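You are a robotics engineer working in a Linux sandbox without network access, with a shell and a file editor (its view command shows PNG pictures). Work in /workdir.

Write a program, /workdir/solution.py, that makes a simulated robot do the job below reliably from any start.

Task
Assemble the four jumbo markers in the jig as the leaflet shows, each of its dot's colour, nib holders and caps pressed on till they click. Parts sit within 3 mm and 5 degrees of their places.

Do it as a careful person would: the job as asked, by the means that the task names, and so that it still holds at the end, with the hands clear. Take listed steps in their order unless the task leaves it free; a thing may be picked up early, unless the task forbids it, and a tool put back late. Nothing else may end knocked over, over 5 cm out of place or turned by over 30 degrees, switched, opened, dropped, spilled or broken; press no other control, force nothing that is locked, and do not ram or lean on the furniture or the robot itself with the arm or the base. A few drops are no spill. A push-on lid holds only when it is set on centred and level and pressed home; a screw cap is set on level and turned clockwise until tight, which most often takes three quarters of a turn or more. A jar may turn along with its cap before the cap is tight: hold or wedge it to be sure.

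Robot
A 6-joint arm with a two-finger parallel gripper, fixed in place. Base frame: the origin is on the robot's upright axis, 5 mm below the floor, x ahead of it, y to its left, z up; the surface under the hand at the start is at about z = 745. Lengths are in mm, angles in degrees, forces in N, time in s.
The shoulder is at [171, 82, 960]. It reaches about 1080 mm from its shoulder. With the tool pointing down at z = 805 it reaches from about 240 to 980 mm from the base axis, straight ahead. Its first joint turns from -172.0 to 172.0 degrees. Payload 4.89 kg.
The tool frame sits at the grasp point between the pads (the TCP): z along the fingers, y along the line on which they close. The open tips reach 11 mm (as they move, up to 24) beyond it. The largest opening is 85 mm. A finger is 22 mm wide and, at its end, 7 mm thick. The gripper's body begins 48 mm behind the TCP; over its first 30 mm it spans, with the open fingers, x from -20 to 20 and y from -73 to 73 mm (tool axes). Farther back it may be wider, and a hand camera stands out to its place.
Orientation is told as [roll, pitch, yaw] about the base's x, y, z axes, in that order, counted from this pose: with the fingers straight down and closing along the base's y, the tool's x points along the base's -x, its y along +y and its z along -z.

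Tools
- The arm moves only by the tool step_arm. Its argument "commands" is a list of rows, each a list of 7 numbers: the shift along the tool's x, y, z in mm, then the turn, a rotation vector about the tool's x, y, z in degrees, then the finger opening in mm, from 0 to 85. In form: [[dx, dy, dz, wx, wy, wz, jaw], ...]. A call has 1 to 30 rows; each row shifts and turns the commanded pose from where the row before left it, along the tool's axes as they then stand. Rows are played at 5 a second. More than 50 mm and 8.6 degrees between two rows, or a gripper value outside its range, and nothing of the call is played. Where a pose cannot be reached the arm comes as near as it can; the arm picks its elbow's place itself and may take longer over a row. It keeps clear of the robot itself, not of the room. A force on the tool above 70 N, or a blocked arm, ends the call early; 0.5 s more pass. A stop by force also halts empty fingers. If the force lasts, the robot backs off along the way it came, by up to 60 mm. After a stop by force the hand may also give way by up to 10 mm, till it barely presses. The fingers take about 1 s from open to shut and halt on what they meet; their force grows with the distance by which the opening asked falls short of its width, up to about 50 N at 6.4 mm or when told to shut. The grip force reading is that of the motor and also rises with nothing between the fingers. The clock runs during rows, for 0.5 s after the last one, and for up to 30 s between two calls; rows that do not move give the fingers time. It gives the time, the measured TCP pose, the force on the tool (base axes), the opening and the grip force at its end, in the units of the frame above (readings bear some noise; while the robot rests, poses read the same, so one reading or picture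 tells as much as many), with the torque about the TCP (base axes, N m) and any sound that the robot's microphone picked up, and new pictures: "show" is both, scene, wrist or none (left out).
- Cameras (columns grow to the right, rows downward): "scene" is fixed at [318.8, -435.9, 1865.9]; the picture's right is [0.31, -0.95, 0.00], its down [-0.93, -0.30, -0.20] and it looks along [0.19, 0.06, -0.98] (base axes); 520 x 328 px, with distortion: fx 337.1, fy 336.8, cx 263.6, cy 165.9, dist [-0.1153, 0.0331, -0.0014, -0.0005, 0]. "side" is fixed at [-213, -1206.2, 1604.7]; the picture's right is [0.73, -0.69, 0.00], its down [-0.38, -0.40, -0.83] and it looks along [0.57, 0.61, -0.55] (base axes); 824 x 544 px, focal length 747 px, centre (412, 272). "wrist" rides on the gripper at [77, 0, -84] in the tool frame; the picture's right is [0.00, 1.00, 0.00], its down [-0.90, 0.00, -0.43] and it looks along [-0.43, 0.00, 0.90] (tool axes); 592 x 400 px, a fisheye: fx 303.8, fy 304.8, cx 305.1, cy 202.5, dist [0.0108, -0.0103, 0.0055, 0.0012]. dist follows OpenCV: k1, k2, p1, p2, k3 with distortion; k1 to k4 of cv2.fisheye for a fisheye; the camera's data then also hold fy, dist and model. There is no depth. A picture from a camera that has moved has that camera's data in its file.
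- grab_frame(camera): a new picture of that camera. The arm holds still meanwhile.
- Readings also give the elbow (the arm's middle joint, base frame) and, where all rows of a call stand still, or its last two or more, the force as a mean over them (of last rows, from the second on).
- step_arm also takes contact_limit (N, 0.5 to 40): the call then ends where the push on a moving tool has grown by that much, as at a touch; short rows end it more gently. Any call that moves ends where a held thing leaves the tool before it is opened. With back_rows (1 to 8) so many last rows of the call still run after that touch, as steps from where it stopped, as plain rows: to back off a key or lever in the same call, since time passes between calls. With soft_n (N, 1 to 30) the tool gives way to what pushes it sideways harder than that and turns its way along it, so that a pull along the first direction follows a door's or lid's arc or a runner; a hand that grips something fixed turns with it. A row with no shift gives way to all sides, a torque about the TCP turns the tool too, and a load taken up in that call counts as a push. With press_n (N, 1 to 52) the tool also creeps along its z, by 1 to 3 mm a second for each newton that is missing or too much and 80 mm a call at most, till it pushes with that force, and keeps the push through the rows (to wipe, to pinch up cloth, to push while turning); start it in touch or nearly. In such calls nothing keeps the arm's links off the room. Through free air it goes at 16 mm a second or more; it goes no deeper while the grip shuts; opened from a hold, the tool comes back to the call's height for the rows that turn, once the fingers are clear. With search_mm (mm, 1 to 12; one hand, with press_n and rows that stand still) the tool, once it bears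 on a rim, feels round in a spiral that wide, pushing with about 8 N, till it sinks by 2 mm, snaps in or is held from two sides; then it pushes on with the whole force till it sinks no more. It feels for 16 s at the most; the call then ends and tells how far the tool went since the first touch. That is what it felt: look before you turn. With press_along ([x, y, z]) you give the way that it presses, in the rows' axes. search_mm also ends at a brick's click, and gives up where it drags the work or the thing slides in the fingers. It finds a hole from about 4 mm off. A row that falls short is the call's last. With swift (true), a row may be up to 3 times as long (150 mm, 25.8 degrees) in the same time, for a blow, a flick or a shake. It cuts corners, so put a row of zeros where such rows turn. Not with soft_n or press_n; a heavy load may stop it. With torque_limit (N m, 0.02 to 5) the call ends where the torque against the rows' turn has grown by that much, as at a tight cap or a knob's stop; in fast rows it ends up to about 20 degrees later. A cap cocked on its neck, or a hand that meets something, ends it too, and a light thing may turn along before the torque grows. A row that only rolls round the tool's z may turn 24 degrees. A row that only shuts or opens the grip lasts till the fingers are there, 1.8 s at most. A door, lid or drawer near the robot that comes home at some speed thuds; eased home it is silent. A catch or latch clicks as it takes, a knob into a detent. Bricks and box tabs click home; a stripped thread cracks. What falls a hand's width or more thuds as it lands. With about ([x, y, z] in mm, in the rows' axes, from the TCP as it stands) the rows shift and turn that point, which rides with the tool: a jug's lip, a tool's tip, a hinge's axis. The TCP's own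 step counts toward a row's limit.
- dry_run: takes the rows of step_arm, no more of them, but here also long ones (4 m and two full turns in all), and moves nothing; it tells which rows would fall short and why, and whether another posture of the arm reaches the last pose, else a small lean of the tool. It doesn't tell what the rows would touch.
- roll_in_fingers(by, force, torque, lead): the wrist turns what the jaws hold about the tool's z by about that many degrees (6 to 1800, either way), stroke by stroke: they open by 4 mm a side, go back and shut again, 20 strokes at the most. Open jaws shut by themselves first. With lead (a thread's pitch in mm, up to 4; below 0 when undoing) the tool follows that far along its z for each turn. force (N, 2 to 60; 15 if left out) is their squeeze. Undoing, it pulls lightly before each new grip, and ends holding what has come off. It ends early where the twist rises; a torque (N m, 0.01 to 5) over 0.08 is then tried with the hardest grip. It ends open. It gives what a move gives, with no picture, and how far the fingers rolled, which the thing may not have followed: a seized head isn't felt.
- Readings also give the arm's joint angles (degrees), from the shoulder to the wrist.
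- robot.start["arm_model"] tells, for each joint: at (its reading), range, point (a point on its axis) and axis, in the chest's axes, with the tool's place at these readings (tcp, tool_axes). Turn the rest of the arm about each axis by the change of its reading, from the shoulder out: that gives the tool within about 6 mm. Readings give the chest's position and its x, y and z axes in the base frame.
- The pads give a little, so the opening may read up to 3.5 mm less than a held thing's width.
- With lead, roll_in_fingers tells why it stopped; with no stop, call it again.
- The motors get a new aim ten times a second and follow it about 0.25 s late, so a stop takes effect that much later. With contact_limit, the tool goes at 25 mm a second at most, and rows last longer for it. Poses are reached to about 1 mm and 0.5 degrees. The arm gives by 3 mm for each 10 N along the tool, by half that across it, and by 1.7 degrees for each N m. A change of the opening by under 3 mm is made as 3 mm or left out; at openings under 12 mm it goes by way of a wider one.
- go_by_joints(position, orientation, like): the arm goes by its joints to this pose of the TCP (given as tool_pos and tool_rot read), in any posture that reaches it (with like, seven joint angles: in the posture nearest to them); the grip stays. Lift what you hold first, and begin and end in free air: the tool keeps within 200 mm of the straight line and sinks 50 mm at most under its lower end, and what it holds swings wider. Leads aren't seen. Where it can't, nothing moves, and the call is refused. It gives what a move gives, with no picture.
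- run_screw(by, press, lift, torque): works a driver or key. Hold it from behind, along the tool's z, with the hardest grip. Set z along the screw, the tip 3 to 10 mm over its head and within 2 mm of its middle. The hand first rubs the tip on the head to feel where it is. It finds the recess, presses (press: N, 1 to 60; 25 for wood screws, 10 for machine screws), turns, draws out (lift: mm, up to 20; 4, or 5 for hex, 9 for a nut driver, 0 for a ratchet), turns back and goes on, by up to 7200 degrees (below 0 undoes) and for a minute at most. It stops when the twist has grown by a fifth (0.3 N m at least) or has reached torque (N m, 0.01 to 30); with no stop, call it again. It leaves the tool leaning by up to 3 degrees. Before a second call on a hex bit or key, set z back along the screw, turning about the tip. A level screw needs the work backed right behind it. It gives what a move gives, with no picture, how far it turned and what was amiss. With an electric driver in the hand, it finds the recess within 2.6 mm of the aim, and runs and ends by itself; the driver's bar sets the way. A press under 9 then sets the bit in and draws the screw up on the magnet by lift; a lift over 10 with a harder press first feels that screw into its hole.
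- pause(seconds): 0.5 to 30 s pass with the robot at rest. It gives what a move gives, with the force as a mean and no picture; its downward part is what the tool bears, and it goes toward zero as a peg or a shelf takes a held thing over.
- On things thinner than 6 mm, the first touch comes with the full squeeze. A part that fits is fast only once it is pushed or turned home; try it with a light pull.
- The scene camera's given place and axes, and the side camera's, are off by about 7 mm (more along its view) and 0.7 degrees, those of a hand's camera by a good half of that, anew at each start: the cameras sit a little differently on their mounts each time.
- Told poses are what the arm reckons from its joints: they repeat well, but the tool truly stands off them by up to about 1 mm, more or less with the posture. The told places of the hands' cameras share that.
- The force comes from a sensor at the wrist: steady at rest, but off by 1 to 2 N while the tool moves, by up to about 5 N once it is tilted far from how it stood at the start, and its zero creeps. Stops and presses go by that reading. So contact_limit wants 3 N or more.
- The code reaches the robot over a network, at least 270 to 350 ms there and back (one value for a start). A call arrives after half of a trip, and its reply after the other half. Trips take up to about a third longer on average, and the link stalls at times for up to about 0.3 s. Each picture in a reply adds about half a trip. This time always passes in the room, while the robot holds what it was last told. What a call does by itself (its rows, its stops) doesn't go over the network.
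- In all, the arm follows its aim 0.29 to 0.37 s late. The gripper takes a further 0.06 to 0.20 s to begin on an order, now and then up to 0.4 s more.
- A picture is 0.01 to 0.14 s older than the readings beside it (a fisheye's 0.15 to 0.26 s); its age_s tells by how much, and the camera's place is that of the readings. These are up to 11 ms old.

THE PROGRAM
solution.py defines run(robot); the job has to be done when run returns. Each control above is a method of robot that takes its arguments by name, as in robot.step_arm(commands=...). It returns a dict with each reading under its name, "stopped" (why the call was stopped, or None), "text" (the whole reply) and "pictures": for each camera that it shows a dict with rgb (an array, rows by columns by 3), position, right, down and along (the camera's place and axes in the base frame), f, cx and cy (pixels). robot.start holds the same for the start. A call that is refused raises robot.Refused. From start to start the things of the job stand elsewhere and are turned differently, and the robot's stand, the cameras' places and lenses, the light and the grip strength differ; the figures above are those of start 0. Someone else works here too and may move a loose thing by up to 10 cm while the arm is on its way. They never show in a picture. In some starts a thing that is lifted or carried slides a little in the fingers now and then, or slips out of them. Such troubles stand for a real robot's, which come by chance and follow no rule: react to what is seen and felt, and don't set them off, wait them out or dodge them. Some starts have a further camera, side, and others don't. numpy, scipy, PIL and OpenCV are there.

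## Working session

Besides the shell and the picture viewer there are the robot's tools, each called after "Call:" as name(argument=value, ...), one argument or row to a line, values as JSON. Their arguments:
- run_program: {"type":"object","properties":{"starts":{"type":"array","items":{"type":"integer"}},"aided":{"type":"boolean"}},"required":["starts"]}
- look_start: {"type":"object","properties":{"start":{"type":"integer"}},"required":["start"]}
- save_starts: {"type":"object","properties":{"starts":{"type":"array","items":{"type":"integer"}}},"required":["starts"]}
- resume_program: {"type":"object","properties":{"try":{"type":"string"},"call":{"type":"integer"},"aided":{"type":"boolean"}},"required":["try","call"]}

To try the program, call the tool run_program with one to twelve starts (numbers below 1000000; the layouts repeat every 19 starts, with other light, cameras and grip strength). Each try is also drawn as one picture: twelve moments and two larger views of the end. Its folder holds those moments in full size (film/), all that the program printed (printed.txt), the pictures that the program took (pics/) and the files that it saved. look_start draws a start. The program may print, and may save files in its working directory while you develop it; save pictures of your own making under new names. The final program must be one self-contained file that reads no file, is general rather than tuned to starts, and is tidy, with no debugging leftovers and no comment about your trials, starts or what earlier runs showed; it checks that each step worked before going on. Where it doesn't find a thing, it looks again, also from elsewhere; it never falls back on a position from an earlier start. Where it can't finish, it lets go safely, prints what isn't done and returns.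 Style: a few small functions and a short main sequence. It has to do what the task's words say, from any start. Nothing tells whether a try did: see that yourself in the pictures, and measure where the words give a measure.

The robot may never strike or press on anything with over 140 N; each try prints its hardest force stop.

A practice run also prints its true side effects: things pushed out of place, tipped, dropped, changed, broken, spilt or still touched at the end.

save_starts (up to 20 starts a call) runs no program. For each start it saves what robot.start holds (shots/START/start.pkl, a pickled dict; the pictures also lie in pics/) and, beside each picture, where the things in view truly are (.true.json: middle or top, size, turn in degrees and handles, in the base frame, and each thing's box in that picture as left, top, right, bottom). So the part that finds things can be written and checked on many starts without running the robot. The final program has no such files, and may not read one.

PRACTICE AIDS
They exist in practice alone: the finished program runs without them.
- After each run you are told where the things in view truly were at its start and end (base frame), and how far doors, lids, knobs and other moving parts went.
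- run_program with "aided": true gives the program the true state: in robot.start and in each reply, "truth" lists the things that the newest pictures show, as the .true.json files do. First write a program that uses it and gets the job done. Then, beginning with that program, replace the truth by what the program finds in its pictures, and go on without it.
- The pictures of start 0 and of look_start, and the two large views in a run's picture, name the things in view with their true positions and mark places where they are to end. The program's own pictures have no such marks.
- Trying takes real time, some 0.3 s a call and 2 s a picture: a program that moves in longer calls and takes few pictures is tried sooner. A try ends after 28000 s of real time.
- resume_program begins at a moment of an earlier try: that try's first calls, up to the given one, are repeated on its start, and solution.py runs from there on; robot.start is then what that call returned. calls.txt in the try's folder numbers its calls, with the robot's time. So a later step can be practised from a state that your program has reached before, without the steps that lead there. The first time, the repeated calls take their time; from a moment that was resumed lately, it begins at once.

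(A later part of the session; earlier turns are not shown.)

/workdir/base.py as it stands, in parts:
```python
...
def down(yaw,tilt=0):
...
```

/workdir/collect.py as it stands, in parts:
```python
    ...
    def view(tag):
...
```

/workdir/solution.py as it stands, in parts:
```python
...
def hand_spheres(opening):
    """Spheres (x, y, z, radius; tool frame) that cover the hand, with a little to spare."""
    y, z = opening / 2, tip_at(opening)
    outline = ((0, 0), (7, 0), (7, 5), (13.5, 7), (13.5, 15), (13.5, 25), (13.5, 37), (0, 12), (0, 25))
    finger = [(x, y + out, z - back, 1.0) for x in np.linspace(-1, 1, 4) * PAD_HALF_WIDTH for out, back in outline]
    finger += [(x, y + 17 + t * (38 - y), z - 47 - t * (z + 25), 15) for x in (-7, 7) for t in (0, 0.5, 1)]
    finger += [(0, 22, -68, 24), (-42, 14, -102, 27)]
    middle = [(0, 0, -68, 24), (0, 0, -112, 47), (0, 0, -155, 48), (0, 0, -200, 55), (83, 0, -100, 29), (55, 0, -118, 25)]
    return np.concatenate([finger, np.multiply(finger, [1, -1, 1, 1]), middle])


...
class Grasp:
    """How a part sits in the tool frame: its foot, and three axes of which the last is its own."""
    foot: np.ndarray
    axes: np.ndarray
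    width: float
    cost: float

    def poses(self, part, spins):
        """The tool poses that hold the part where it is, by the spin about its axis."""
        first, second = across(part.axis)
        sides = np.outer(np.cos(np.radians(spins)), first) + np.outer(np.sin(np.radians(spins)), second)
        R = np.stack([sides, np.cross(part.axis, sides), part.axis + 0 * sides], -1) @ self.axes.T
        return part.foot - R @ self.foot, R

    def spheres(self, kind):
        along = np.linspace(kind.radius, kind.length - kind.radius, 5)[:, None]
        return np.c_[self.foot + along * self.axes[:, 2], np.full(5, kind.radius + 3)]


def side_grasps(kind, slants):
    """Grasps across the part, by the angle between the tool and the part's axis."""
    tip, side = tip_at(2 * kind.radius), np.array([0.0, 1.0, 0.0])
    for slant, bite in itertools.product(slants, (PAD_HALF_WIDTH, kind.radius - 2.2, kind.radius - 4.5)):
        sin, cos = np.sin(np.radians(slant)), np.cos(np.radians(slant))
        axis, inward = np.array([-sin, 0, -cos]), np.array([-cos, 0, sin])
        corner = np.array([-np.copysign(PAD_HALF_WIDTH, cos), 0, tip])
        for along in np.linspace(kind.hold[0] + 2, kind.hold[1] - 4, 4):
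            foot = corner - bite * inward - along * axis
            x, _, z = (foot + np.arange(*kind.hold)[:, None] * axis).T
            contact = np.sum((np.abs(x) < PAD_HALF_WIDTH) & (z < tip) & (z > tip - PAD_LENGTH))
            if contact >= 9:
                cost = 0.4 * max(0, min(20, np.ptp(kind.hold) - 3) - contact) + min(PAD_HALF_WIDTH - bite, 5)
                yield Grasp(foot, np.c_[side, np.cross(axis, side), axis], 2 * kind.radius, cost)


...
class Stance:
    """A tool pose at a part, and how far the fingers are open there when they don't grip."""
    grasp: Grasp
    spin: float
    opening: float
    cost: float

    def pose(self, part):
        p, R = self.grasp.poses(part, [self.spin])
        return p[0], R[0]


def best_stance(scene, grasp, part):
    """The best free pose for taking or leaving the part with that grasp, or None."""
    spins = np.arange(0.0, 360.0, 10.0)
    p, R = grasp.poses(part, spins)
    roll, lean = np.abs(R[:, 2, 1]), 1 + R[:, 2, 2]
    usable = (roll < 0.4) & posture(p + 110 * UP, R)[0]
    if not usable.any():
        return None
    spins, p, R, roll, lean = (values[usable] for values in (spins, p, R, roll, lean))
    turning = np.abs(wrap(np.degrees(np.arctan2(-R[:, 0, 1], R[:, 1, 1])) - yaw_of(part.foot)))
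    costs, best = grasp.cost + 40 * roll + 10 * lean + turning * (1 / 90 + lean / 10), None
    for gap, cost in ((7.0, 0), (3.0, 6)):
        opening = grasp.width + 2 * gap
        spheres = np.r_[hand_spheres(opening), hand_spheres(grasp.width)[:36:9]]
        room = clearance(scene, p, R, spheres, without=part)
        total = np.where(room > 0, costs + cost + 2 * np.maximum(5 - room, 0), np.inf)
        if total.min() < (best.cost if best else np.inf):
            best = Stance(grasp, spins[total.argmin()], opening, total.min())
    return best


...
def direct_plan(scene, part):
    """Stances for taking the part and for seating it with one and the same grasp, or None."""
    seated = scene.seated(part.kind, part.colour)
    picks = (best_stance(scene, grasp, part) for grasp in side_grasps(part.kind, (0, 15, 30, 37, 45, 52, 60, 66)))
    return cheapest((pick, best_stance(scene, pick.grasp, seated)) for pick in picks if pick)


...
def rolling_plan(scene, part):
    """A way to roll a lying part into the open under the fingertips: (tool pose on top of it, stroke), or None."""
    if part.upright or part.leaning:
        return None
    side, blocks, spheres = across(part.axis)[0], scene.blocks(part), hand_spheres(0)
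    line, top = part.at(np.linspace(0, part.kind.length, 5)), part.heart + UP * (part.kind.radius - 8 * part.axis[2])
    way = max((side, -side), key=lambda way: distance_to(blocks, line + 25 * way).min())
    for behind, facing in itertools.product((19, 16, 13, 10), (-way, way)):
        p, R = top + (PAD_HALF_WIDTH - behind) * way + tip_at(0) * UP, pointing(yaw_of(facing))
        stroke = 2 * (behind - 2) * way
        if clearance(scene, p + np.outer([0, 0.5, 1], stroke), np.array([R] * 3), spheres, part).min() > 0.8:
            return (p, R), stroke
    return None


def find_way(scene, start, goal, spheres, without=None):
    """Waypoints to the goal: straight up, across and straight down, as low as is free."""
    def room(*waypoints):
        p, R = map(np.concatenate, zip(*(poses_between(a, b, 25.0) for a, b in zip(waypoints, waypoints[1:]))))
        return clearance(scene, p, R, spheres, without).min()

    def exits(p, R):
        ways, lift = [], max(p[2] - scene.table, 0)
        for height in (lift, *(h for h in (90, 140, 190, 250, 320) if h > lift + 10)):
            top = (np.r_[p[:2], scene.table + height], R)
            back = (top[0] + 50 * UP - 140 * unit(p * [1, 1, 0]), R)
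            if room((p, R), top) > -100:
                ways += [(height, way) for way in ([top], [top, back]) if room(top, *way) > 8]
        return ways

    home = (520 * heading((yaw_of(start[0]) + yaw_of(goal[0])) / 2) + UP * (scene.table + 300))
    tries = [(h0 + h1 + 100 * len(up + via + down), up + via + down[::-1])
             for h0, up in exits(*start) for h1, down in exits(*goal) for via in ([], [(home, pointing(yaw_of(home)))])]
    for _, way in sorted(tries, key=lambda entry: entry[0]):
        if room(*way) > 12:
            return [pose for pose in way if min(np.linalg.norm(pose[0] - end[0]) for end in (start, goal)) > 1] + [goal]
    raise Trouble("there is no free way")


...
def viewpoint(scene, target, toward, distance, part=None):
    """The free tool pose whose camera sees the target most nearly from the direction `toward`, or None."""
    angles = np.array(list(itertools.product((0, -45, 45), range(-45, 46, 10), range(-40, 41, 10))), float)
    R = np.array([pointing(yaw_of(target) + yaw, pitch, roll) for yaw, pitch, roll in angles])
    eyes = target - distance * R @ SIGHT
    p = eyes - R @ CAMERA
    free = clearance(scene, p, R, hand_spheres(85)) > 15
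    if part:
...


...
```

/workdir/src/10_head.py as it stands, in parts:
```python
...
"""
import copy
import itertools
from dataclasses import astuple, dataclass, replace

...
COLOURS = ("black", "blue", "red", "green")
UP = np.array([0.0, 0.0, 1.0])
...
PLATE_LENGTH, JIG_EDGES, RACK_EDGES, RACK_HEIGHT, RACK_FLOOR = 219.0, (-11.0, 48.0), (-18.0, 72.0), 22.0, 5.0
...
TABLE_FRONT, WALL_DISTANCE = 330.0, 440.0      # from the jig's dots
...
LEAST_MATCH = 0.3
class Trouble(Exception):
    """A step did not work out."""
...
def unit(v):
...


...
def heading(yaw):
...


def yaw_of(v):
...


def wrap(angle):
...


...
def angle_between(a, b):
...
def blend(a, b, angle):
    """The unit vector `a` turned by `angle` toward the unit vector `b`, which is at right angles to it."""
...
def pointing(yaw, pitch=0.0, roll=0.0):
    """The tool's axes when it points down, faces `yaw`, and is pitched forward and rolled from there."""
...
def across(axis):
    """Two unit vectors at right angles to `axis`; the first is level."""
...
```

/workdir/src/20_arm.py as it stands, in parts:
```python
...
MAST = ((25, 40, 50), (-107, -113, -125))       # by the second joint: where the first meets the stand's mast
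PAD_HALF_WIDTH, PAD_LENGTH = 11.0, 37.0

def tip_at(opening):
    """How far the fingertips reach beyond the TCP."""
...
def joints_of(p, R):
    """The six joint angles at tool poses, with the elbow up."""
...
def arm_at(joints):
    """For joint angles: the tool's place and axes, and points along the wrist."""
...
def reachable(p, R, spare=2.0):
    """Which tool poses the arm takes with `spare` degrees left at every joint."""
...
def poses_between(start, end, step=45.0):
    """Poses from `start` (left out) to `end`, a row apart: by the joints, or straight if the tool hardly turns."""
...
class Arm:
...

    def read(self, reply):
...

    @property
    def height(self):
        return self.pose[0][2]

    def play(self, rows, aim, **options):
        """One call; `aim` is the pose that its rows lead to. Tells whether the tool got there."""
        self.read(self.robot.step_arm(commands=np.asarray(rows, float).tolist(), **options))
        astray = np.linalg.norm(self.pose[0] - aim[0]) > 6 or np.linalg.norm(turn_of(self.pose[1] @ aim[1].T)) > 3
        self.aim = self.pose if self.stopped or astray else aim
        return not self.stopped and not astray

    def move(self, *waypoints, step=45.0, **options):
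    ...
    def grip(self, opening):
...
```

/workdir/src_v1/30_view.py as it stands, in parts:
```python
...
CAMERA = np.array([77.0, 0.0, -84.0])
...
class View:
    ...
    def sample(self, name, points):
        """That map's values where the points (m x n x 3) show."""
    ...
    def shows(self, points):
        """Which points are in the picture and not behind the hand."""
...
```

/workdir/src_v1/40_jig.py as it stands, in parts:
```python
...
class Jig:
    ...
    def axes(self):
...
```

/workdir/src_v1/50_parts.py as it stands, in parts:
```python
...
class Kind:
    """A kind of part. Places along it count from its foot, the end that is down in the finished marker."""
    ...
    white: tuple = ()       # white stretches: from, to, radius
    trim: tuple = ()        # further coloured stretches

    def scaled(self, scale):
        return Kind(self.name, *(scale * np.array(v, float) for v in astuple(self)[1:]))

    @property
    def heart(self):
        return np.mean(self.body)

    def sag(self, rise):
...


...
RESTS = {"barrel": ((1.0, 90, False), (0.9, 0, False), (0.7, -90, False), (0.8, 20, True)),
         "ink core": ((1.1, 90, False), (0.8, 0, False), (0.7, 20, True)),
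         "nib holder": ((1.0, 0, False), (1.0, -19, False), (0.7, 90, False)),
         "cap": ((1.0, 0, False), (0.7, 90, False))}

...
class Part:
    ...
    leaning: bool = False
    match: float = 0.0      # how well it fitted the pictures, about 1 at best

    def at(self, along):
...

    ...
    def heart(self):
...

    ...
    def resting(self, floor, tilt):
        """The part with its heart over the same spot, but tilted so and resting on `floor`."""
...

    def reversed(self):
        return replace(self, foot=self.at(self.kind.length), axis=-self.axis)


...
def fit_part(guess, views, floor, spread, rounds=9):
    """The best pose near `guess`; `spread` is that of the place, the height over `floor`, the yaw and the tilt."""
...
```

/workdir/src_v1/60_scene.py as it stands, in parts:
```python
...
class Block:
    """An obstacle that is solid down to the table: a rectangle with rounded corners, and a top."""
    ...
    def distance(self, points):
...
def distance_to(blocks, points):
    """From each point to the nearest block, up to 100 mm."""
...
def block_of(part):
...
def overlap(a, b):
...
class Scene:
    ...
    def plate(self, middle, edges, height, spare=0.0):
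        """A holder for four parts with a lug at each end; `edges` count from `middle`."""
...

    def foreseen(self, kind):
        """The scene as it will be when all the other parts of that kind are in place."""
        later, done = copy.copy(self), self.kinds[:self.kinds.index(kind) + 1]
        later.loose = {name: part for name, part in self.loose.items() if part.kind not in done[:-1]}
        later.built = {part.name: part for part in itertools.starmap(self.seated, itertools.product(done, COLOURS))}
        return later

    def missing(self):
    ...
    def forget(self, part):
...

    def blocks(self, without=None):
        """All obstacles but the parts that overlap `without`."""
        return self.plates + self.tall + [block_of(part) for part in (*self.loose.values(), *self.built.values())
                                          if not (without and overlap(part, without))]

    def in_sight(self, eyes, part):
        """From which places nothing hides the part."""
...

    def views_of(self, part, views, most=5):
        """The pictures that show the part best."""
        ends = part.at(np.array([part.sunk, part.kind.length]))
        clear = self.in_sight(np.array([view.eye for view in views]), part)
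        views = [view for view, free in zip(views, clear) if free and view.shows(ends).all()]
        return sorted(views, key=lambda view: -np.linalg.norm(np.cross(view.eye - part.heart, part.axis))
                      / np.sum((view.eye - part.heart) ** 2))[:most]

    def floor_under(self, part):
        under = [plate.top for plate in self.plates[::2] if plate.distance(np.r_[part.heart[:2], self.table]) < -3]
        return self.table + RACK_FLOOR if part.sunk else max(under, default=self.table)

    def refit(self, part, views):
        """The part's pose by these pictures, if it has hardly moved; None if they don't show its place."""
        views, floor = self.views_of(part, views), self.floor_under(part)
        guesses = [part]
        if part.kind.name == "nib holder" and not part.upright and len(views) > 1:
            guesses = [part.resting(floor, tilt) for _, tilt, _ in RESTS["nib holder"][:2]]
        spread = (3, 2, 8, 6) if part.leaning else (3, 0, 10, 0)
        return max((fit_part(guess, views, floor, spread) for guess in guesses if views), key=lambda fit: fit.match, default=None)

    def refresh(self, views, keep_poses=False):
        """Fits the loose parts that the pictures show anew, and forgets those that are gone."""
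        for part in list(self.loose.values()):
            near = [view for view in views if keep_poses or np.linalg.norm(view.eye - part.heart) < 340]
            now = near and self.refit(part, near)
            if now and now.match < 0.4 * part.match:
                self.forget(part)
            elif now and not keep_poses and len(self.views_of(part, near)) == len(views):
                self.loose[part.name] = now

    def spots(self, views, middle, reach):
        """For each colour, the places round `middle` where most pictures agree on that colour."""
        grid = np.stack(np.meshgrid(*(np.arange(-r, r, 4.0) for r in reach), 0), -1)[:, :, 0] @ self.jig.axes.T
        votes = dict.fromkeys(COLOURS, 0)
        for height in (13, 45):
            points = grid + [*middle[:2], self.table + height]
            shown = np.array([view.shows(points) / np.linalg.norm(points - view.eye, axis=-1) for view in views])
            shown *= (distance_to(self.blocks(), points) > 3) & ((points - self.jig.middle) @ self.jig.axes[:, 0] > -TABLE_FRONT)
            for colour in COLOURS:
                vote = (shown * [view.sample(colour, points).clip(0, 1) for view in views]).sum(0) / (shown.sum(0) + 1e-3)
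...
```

```bash
cd /workdir && python3 - <<'E'
import re
def sub(f,a,b,cnt=1):
    s=open(f).read(); assert a in s,(f,a); open(f,'w').write(s.replace(a,b,cnt))
f='src/20_arm.py'
sub(f,'''        self.read(self.robot.step_arm(commands=np.asarray(rows, float).tolist(), **options))
''','''        try:
            self.read(self.robot.step_arm(commands=np.asarray(rows, float).tolist(), **options))
        except self.robot.Refused as refusal:
            raise Trouble(f"a move was refused ({refusal})") from refusal
''')
sub(f,'PAD_HALF_WIDTH, PAD_LENGTH = 11.0, 37.0','PAD_HALF_WIDTH, PAD_LENGTH, WRIST_RADIUS = 11.0, 37.0, 62.0')
f='src/50_parts.py'
sub(f,'replace(self, foot=self.at(self.kind.length), axis=-self.axis)','replace(self, foot=self.at(2 * self.kind.heart), axis=-self.axis)')
sub(f,'''    trim: tuple = ()        # further coloured stretches

    def scaled(self, scale):
        return Kind(self.name, *(scale * np.array(v, float) for v in astuple(self)[1:]))
''','''    trim: tuple = ()        # further coloured stretches

    def scaled(self, scale):
        return Kind(self.name, *(scale * np.array(v, float) for v in astuple(self)[1:]))

    @property
    def clicks(self):
        return self.name in ("nib holder", "cap")
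''')
sub(f,'''"nib holder": ((1.0, 0, False), (1.0, -19, False), (0.7, 90, False)),
         "cap": ((1.0, 0, False), (0.7, 90, False))}''','''"nib holder": ((1.0, 0, False), (1.0, -19, False), (0.7, 90, False), (0.7, 15, True)),
         "cap": ((1.0, 0, False), (0.7, 90, False), (0.7, 15, True))}''')
sub(f,'''    def reversed(self):''','''    def likely_rests(self, floor):
        """The ways in which a part that was laid here may have settled."""
        return [self.resting(floor, tilt) for odds, tilt, _ in RESTS[self.kind.name] if odds == 1 and tilt < 90] or [self]

    def reversed(self):''')
f='src/60_scene.py'
s=open(f).read()
a=s.index('    def views_of(self'); 
s=s[:a]+'''    def views_of(self, part, views, most=5):
        """The pictures that show the part best."""
        ends = part.at(np.maximum(part.kind.body, part.sunk))
        clear = self.in_sight(np.array([view.eye for view in views]), part) if views else []
        views = [view for view, free in zip(views, clear) if free and view.shows(ends).all()]
        return sorted(views, key=lambda view: -np.linalg.norm(np.cross(view.eye - part.heart, part.axis))
                      / np.sum((view.eye - part.heart) ** 2))[:most]

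    def floor_under(self, part):
        under = [plate.top for plate in self.plates[::2] if plate.distance(np.r_[part.heart[:2], self.table]) < -3]
        return self.table + RACK_FLOOR if part.sunk else max(under, default=self.table)

    def refit(self, part, views):
        """The part's pose by these pictures, if it has hardly moved; None if they don't show its place."""
        views = self.views_of(part, views)
        spread = (3, 2, 8, 6) if part.leaning else (3, 0, 10, 0)
        return fit_part(part, views, self.floor_under(part), spread) if views else None

    def refresh(self, views, within=np.inf):
        """Forgets the loose parts that the pictures, taken `within` that distance, show to be gone."""
        for part in list(self.loose.values()):
            now = self.refit(part, [view for view in views if np.linalg.norm(view.eye - part.heart) < within])
            if now and now.match < 0.4 * part.match:
                self.forget(part)

    def spots(self, views, middle, reach):
        """For each colour, the places round `middle` where most pictures agree on that colour."""
        grid = np.stack(np.meshgrid(*(np.arange(-r, r, 4.0) for r in reach), 0), -1)[:, :, 0] @ self.jig.axes.T
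        votes = dict.fromkeys(COLOURS, 0)
        for height in (13, 45):
            points = grid + [*middle[:2], self.table + height]
            shown = np.array([view.shows(points) / np.linalg.norm(points - view.eye, axis=-1) for view in views])
            shown *= distance_to(self.blocks(), points) > 3
            shown *= (points - self.jig.middle) @ self.jig.axes[:, 0] > -TABLE_FRONT
            for colour in COLOURS:
                vote = (shown * [view.sample(colour, points).clip(0, 1) for view in views]).sum(0)
                vote = cv2.GaussianBlur(vote / (shown.sum(0) + 1e-3), (0, 0), 1.2)
                votes[colour] = np.maximum(votes[colour], vote)
        peaks = {colour: (vote == cv2.dilate(vote, np.ones((9, 9)))) & (vote > 0.25) for colour, vote in votes.items()}
        return {colour: points[peak][np.argsort(-votes[colour][peak])[:10]] for colour, peak in peaks.items()}

    def identify(self, kind, colour, spot, views):
        """The likeliest way in which such a part rests at the spot, or None."""
        found = []
        for odds, tilt, leaning in RESTS[kind.name]:
            along = heading(self.jig.yaw + 90)
            guess = Part(kind, colour, spot - kind.heart * along, along, leaning=leaning, odds=odds)
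            in_rack = len(self.plates) == 2 or self.floor_under(guess) > self.table
            if kind.name == "ink core" and tilt == 90 and in_rack:
                guess.sunk = RACK_HEIGHT - RACK_FLOOR
            floor, spread = self.floor_under(guess), (10, 4, 180, 25) if leaning else (6, 0, 180, 0)
            guess = guess.resting(floor, tilt)
            shown = self.views_of(guess, views)
            if shown and (rough := fit_part(guess, shown, floor, spread, rounds=4)).match > 0.2:
                ways = [rough]
                if kind.white and not rough.upright:
                    ways.append(rough.reversed() if leaning else rough.reversed().resting(floor, tilt))
                shown = self.views_of(rough, views) or shown
                found += [fit_part(way, shown, floor, np.minimum(spread, [2, 2, 8, 8]), rounds=6) for way in ways]
        return max((part for part in found if part.merit > LEAST_MATCH), key=lambda part: part.merit, default=None)

    def detect(self, views, middle, reach):
        """Looks for the missing parts round `middle`, and shares out the patches of each colour among them."""
        def merit(parts):
            clash = any(overlap(a, b) for a, b in itertools.combinations(parts, 2))
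            return -1 if clash else sum(part.merit for part in parts)

        spots, missing, known = self.spots(views, middle, reach), self.missing(), self.parts()
        for colour in COLOURS:
            options = []
            for kind in (kind for kind in self.kinds if (kind, colour) in missing):
                found = filter(None, (self.identify(kind, colour, spot, views) for spot in spots[colour]))
                found = [part for part in found if not any(overlap(part, other) for other in known)]
                options.append(sorted(found, key=lambda part: -part.merit)[:4] + [None])
            choices = ([part for part in choice if part] for choice in itertools.product(*options))
            self.loose.update({part.name: part for part in max(choices, key=merit)})
'''
open(f,'w').write(s)
sub(f,'''    def blocks(self, without=None):
        """All obstacles but the parts that overlap `without`."""
        return self.plates + self.tall + [block_of(part) for part in (*self.loose.values(), *self.built.values())
                                          if not (without and overlap(part, without))]
''','''    def parts(self):
        return [*self.loose.values(), *self.built.values()]

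    def blocks(self, without=None):
        """All obstacles but the parts that overlap `without`."""
        others = [part for part in self.parts() if not (without and overlap(part, without))]
        return self.plates + self.tall + [block_of(part) for part in others]
''')
f='src/50_parts.py'
sub(f,'''    match: float = 0.0      # how well it fitted the pictures, about 1 at best
''','''    odds: float = 1.0       # of its resting this way
    match: float = 0.0      # how well it fitted the pictures, about 1 at best
''')
sub(f,'''    @property
    def name(self):''','''    @property
    def merit(self):
        return self.odds * self.match

    @property
    def name(self):''')
E
cat > src/70_plan.py <<'E'


# ---------------------------------------------------------------- grasps and ways

SIGHT = unit(np.array([-0.27, 0.0, 0.96]))      # tool frame; the middle of what the fingers leave in view


def hand_spheres(opening):
    """Spheres (x, y, z, radius; tool frame) that cover the hand, with a little to spare."""
    y, z = opening / 2, tip_at(opening)
    outline = ((0, 0), (7, 0), (7, 5), (13.5, 7), (13.5, 15), (13.5, 25), (13.5, 37), (0, 12), (0, 25))
    finger = [(x, y + out, z - back, 1.0) for x in np.linspace(-1, 1, 4) * PAD_HALF_WIDTH for out, back in outline]
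    finger += [(x, y + 17 + t * (38 - y), z - 47 - t * (z + 25), 15) for x in (-7, 7) for t in (0, 0.5, 1)]
    finger += [(0, 22, -68, 24), (-42, 14, -102, 27)]
    middle = [(0, 0, -68, 24), (0, 0, -112, 47), (0, 0, -155, 48), (0, 0, -200, 55)]
    camera = [(83, 0, -100, 29), (55, 0, -118, 25)]
    return np.concatenate([finger, np.multiply(finger, [1, -1, 1, 1]), middle, camera])


def lowest(pose, spheres):
    return (pose[0][2] + spheres[:, :3] @ pose[1][2] - spheres[:, 3]).min()


def clearance(scene, blocks, p, R, spheres, spare=2.0):
    """For tool poses: the room between the blocks and the spheres or the wrist; -100 where the pose can't be taken."""
    wrist = arm_at(joints_of(p, R))[2]
    points = np.concatenate([p[:, None] + spheres[:, :3] @ R.transpose(0, 2, 1), wrist], 1)
    radii = np.r_[spheres[:, 3], np.full(wrist.shape[1], WRIST_RADIUS)]
    possible = reachable(p, R, spare) & ((points[..., 2] - radii).min(1) > scene.table)
    room = np.full(len(p), -100.0)
    if possible.any():
        room[possible] = (distance_to(blocks, points[possible]) - radii).min(1)
    return room


@dataclass(eq=False)
class Grasp:
    """How a part sits in the tool frame: its foot, and three axes of which the last is its own."""
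    foot: np.ndarray
    axes: np.ndarray
    width: float
    cost: float

    def poses(self, part, spins):
        """The tool poses that hold the part where it is, by the spin about its axis."""
        sides = blend(*across(part.axis), spins)
        R = np.stack([sides, np.cross(part.axis, sides), part.axis + 0 * sides], -1) @ self.axes.T
        return part.foot - R @ self.foot, R

    def spheres(self, kind):
        along = np.linspace(kind.radius, kind.length - kind.radius, 5)[:, None]
        return np.c_[self.foot + along * self.axes[:, 2], np.full(5, kind.radius + 3)]


def side_grasps(kind, slants):
    """Grasps across the part, by the angle between the tool and the part's axis."""
    tip, side = tip_at(2 * kind.radius), np.array([0.0, 1.0, 0.0])
    for slant, bite in itertools.product(slants, (PAD_HALF_WIDTH, kind.radius - 2.2, kind.radius - 4.5)):
        sin, cos = np.sin(np.radians(slant)), np.cos(np.radians(slant))
        axis, inward = np.array([-sin, 0, -cos]), np.array([-cos, 0, sin])
        corner = np.array([-np.copysign(PAD_HALF_WIDTH, cos), 0, tip])
        for along in np.linspace(kind.hold[0] + 2, kind.hold[1] - 4, 4):
            foot = corner - bite * inward - along * axis
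            x, _, z = (foot + np.arange(*kind.hold)[:, None] * axis).T
            contact = np.sum((np.abs(x) < PAD_HALF_WIDTH) & (z < tip) & (z > tip - PAD_LENGTH))
            if contact >= 9:
                cost = 0.4 * max(0, min(20, np.ptp(kind.hold) - 3) - contact) + min(PAD_HALF_WIDTH - bite, 5)
                yield Grasp(foot, np.c_[side, np.cross(axis, side), axis], 2 * kind.radius, cost)


def makeshift_grasps(kind):
    """Grasps for a part that lies close to a wall: by its neck, or from end to end."""
    x, y, z = np.eye(3)
    for start, _, radius in kind.white[-1:]:
        foot = (tip_at(2 * radius) - 7) * z + (start + 2 + PAD_HALF_WIDTH) * x
        yield Grasp(foot, np.c_[y, -z, -x], 2 * radius, 20)
    for axis, bite in itertools.product((-y, y), (kind.radius - 2.5, kind.radius - 6)):
        if kind.length < 70:
            foot = (tip_at(kind.length) - bite) * z - kind.length / 2 * axis
            yield Grasp(foot, np.c_[x, np.cross(axis, x), axis], kind.length, 25 + kind.radius - bite)


@dataclass
class Stance:
    """A tool pose at a part, and how far the fingers are open there when they don't grip."""
    grasp: Grasp
    spin: float
    opening: float
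    cost: float

    def pose(self, part):
        p, R = self.grasp.poses(part, [self.spin])
        return p[0], R[0]


def best_stance(scene, blocks, grasp, part):
    """The best free pose for taking or leaving the part with that grasp, or None."""
    spins = np.arange(0.0, 360.0, 10.0)
    p, R = grasp.poses(part, spins)
    usable = (np.abs(R[:, 2, 1]) < 0.4) & reachable(p + 120 * UP, R)
    if not usable.any():
        return None
    spins, p, R = spins[usable], p[usable], R[usable]
    roll, lean = np.abs(R[:, 2, 1]), 1 + R[:, 2, 2]
    turning = np.abs(wrap(yaw_of(R[:, :, 1]) - 90 - yaw_of(part.foot)))
    costs, best = grasp.cost + 40 * roll + 10 * lean + turning * (1 / 90 + lean / 10), None
    for gap, cost in ((7.0, 0), (3.0, 6)):
        opening = grasp.width + 2 * gap
        room = clearance(scene, blocks, p, R, np.r_[hand_spheres(opening), hand_spheres(grasp.width)[:36:9]])
        total = np.where(room > 0, costs + cost + 2 * np.maximum(5 - room, 0), np.inf)
        if total.min() < (best.cost if best else np.inf):
            best = Stance(grasp, spins[total.argmin()], opening, total.min())
    return best


def stances(scene, grasps, part):
    """The best stance at the part for each grasp that has one, the cheapest first."""
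    blocks = scene.blocks(without=part)
    found = (best_stance(scene, blocks, grasp, part) for grasp in grasps)
    return sorted(filter(None, found), key=lambda stance: stance.cost)


def direct_plan(scene, part):
    """Stances for taking the part and for seating it with one and the same grasp, or None."""
    picks = {pick.grasp: pick for pick in stances(scene, side_grasps(part.kind, (0, 15, 30, 37, 45, 52, 60, 66)), part)}
    plans = [(picks[place.grasp], place) for place in stances(scene, picks, scene.seated(part.kind, part.colour))]
    return min(plans, key=lambda plan: plan[0].cost + plan[1].cost, default=None)


def resting_places(scene, part):
    """The part as it would lie in the open, at the three best places and in several directions."""
    grid = np.stack(np.meshgrid(np.arange(-220, -60, 20), np.arange(-400, 401, 20), 0), -1).reshape(-1, 3)
    places = (scene.jig.middle + grid @ scene.jig.axes.T) * [1, 1, 0] + UP * (scene.table + part.kind.radius)
    merits = (distance_to(scene.blocks(without=part), places) - 0.05 * np.linalg.norm(places - part.heart, axis=1)
              - np.maximum(np.abs(np.hypot(places[:, 0], places[:, 1]) - 560) - 90, 0))
    for _ in range(3):
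        place = places[merits.argmax()]
        merits[np.linalg.norm(places - place, axis=1) < 70] = -np.inf
        for axis in heading(yaw_of(place) + np.array([0, 45, -45, 90, -90, 135, -135, 180])):
            yield replace(part, foot=place - part.kind.heart * axis, axis=axis, sunk=0.0, leaning=False)


def laying_plan(scene, part, picks):
    """The first of the picks with a place where a direct plan can take the part later on, or None.

    Gives the pick, the stance for leaving the part, and the part as laid.
    """
    @functools.cache
    def handy(laid):
        return all(direct_plan(later, rest) for rest in laid.likely_rests(scene.table))

    later, places = scene.foreseen(part), list(resting_places(scene, part))
    blocks = scene.blocks(without=part)
    for pick, laid in itertools.product(picks, places):
        leave = best_stance(scene, blocks, pick.grasp, laid)
        if leave and handy(laid):
            return pick, leave, laid
    return None


def staging_plan(scene, part):
    """A way to take the part from where it is hard to get at and lay it in the open, or None."""
    grasps = [*side_grasps(part.kind, (45, 60, 71, 80, 90, 105, 120, 135)), *makeshift_grasps(part.kind)]
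    return laying_plan(scene, part, stances(scene, grasps, part)[:12])


def rolling_plan(scene, part):
    """A way to roll a lying part into the open under the fingertips: (tool pose on top of it, stroke), or None."""
    if part.upright or part.leaning:
        return None
    side, blocks, spheres = across(part.axis)[0], scene.blocks(without=part), hand_spheres(0)
    line, top = part.at(np.linspace(0, part.kind.length, 5)), part.heart + UP * (part.kind.radius - 8 * part.axis[2])
    way = max((side, -side), key=lambda way: distance_to(blocks, line + 25 * way).min())
    for behind, facing in itertools.product((19, 16, 13, 10), (-way, way)):
        p, R = top + (PAD_HALF_WIDTH - behind) * way + tip_at(0) * UP, pointing(yaw_of(facing))
        stroke = 2 * (behind - 2) * way
        if clearance(scene, blocks, p + np.outer([0, 0.5, 1], stroke), np.array([R] * 3), spheres).min() > 0.8:
            return (p, R), stroke
    return None


def find_way(scene, start, goal, spheres):
    """Waypoints to the goal: straight up, across as low as is free, and straight down.

    The way across stays higher than a barrel, since a part may stand where it isn't known to.
    """
    blocks = scene.blocks() + [Block(scene.jig.middle, 0, (2000, 2000), scene.table + scene.kinds[0].length)]

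    def room(way):
        p, R = map(np.concatenate, zip(*(poses_between(a, b, 25.0) for a, b in zip(way[:1] + way, way))))
        return clearance(scene, blocks, p, R, spheres, spare=0).min()

    def lifted(p, R):
        lifts = np.unique((scene.table + np.array([105, 160, 220, 290]) - lowest((p, R), spheres)).clip(0))
        return [(p + lift * UP, R) for lift in lifts]

    def hub(pose):
        joints = joints_of(*pose)
        return arm_at(np.array([max(joints[0], -100), 10, 95, 105, 90, joints[5]]))[:2]

    vias = [], [hub(start)], [hub(goal)], [hub(start), hub(goal)]
    ways = [[up, *via, down] for up in lifted(*start) for down in lifted(*goal) for via in vias]
    ways.sort(key=lambda way: way[0][0][2] + way[-1][0][2] + 150 * len(way))
    way = next((way for way in ways if room(way) > 12), None) or max(ways, key=room)
    if room(way) < 0:
        raise Trouble("there is no free way")
    return [pose for pose in way if min(np.linalg.norm(pose[0] - end[0]) for end in (start, goal)) > 1] + [goal]


def viewpoint(scene, target, toward, distance, part=None):
    """The free tool pose whose camera sees the target most nearly from the direction `toward`, or None."""
    yaws, slants, spins = (values.ravel() for values in np.meshgrid(
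        yaw_of(toward) + np.array([0, 15, -15, 30, -30, 50, -50, 80, -80]),
        angle_between(unit(toward), UP) - np.array([0, 8, 16, 26, 38, 50]), np.arange(0, 360, 30)))
    ways = blend(UP, heading(yaws), slants)
    sides = blend(heading(yaws + 90), np.cross(ways, heading(yaws + 90)), spins)
    y = np.array([0.0, 1.0, 0.0])
    R = np.stack([-ways, sides, np.cross(sides, ways)], -1) @ np.array([SIGHT, y, np.cross(SIGHT, y)])
    eyes = target + distance * ways
    p = eyes - R @ CAMERA
    free = (clearance(scene, scene.blocks(), p, R, hand_spheres(85)) > 18) & reachable(p + 70 * UP, R)
    if part:
        free &= scene.in_sight(eyes, part)
    costs = angle_between(ways, unit(toward)) + np.abs(joints_of(p, R)[:, 5]) / 20 + 8 * np.abs(R[:, 2, 1])
    best = np.where(free, costs, np.inf).argmin()
    return (p[best], R[best]) if free.any() else None
E
python3 - <<'E'
def sub(f,a,b,cnt=1):
    s=open(f).read(); assert a in s,(f,a); open(f,'w').write(s.replace(a,b,cnt))
sub('/workdir/src/10_head.py','import copy\n','import copy\nimport functools\n')
sub('/workdir/src/60_scene.py','''    def foreseen(self, kind):
        """The scene as it will be when all the other parts of that kind are in place."""
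        later, done = copy.copy(self), self.kinds[:self.kinds.index(kind) + 1]
        later.loose = {name: part for name, part in self.loose.items() if part.kind not in done[:-1]}
        later.built = {part.name: part for part in itertools.starmap(self.seated, itertools.product(done, COLOURS))}
        return later
''','''    def foreseen(self, part):
        """The scene without the part, at its fullest during the step that takes the part."""
        later, steps = copy.copy(self), self.kinds[:self.kinds.index(part.kind) + 1]
        later.loose = {name: other for name, other in self.loose.items()
                       if other.kind not in steps[:-1] and name != part.name}
        seated = itertools.starmap(self.seated, itertools.product(steps, COLOURS))
        later.built = {other.name: other for other in seated}
        return later
''')
E
```

```text
(no output)
```

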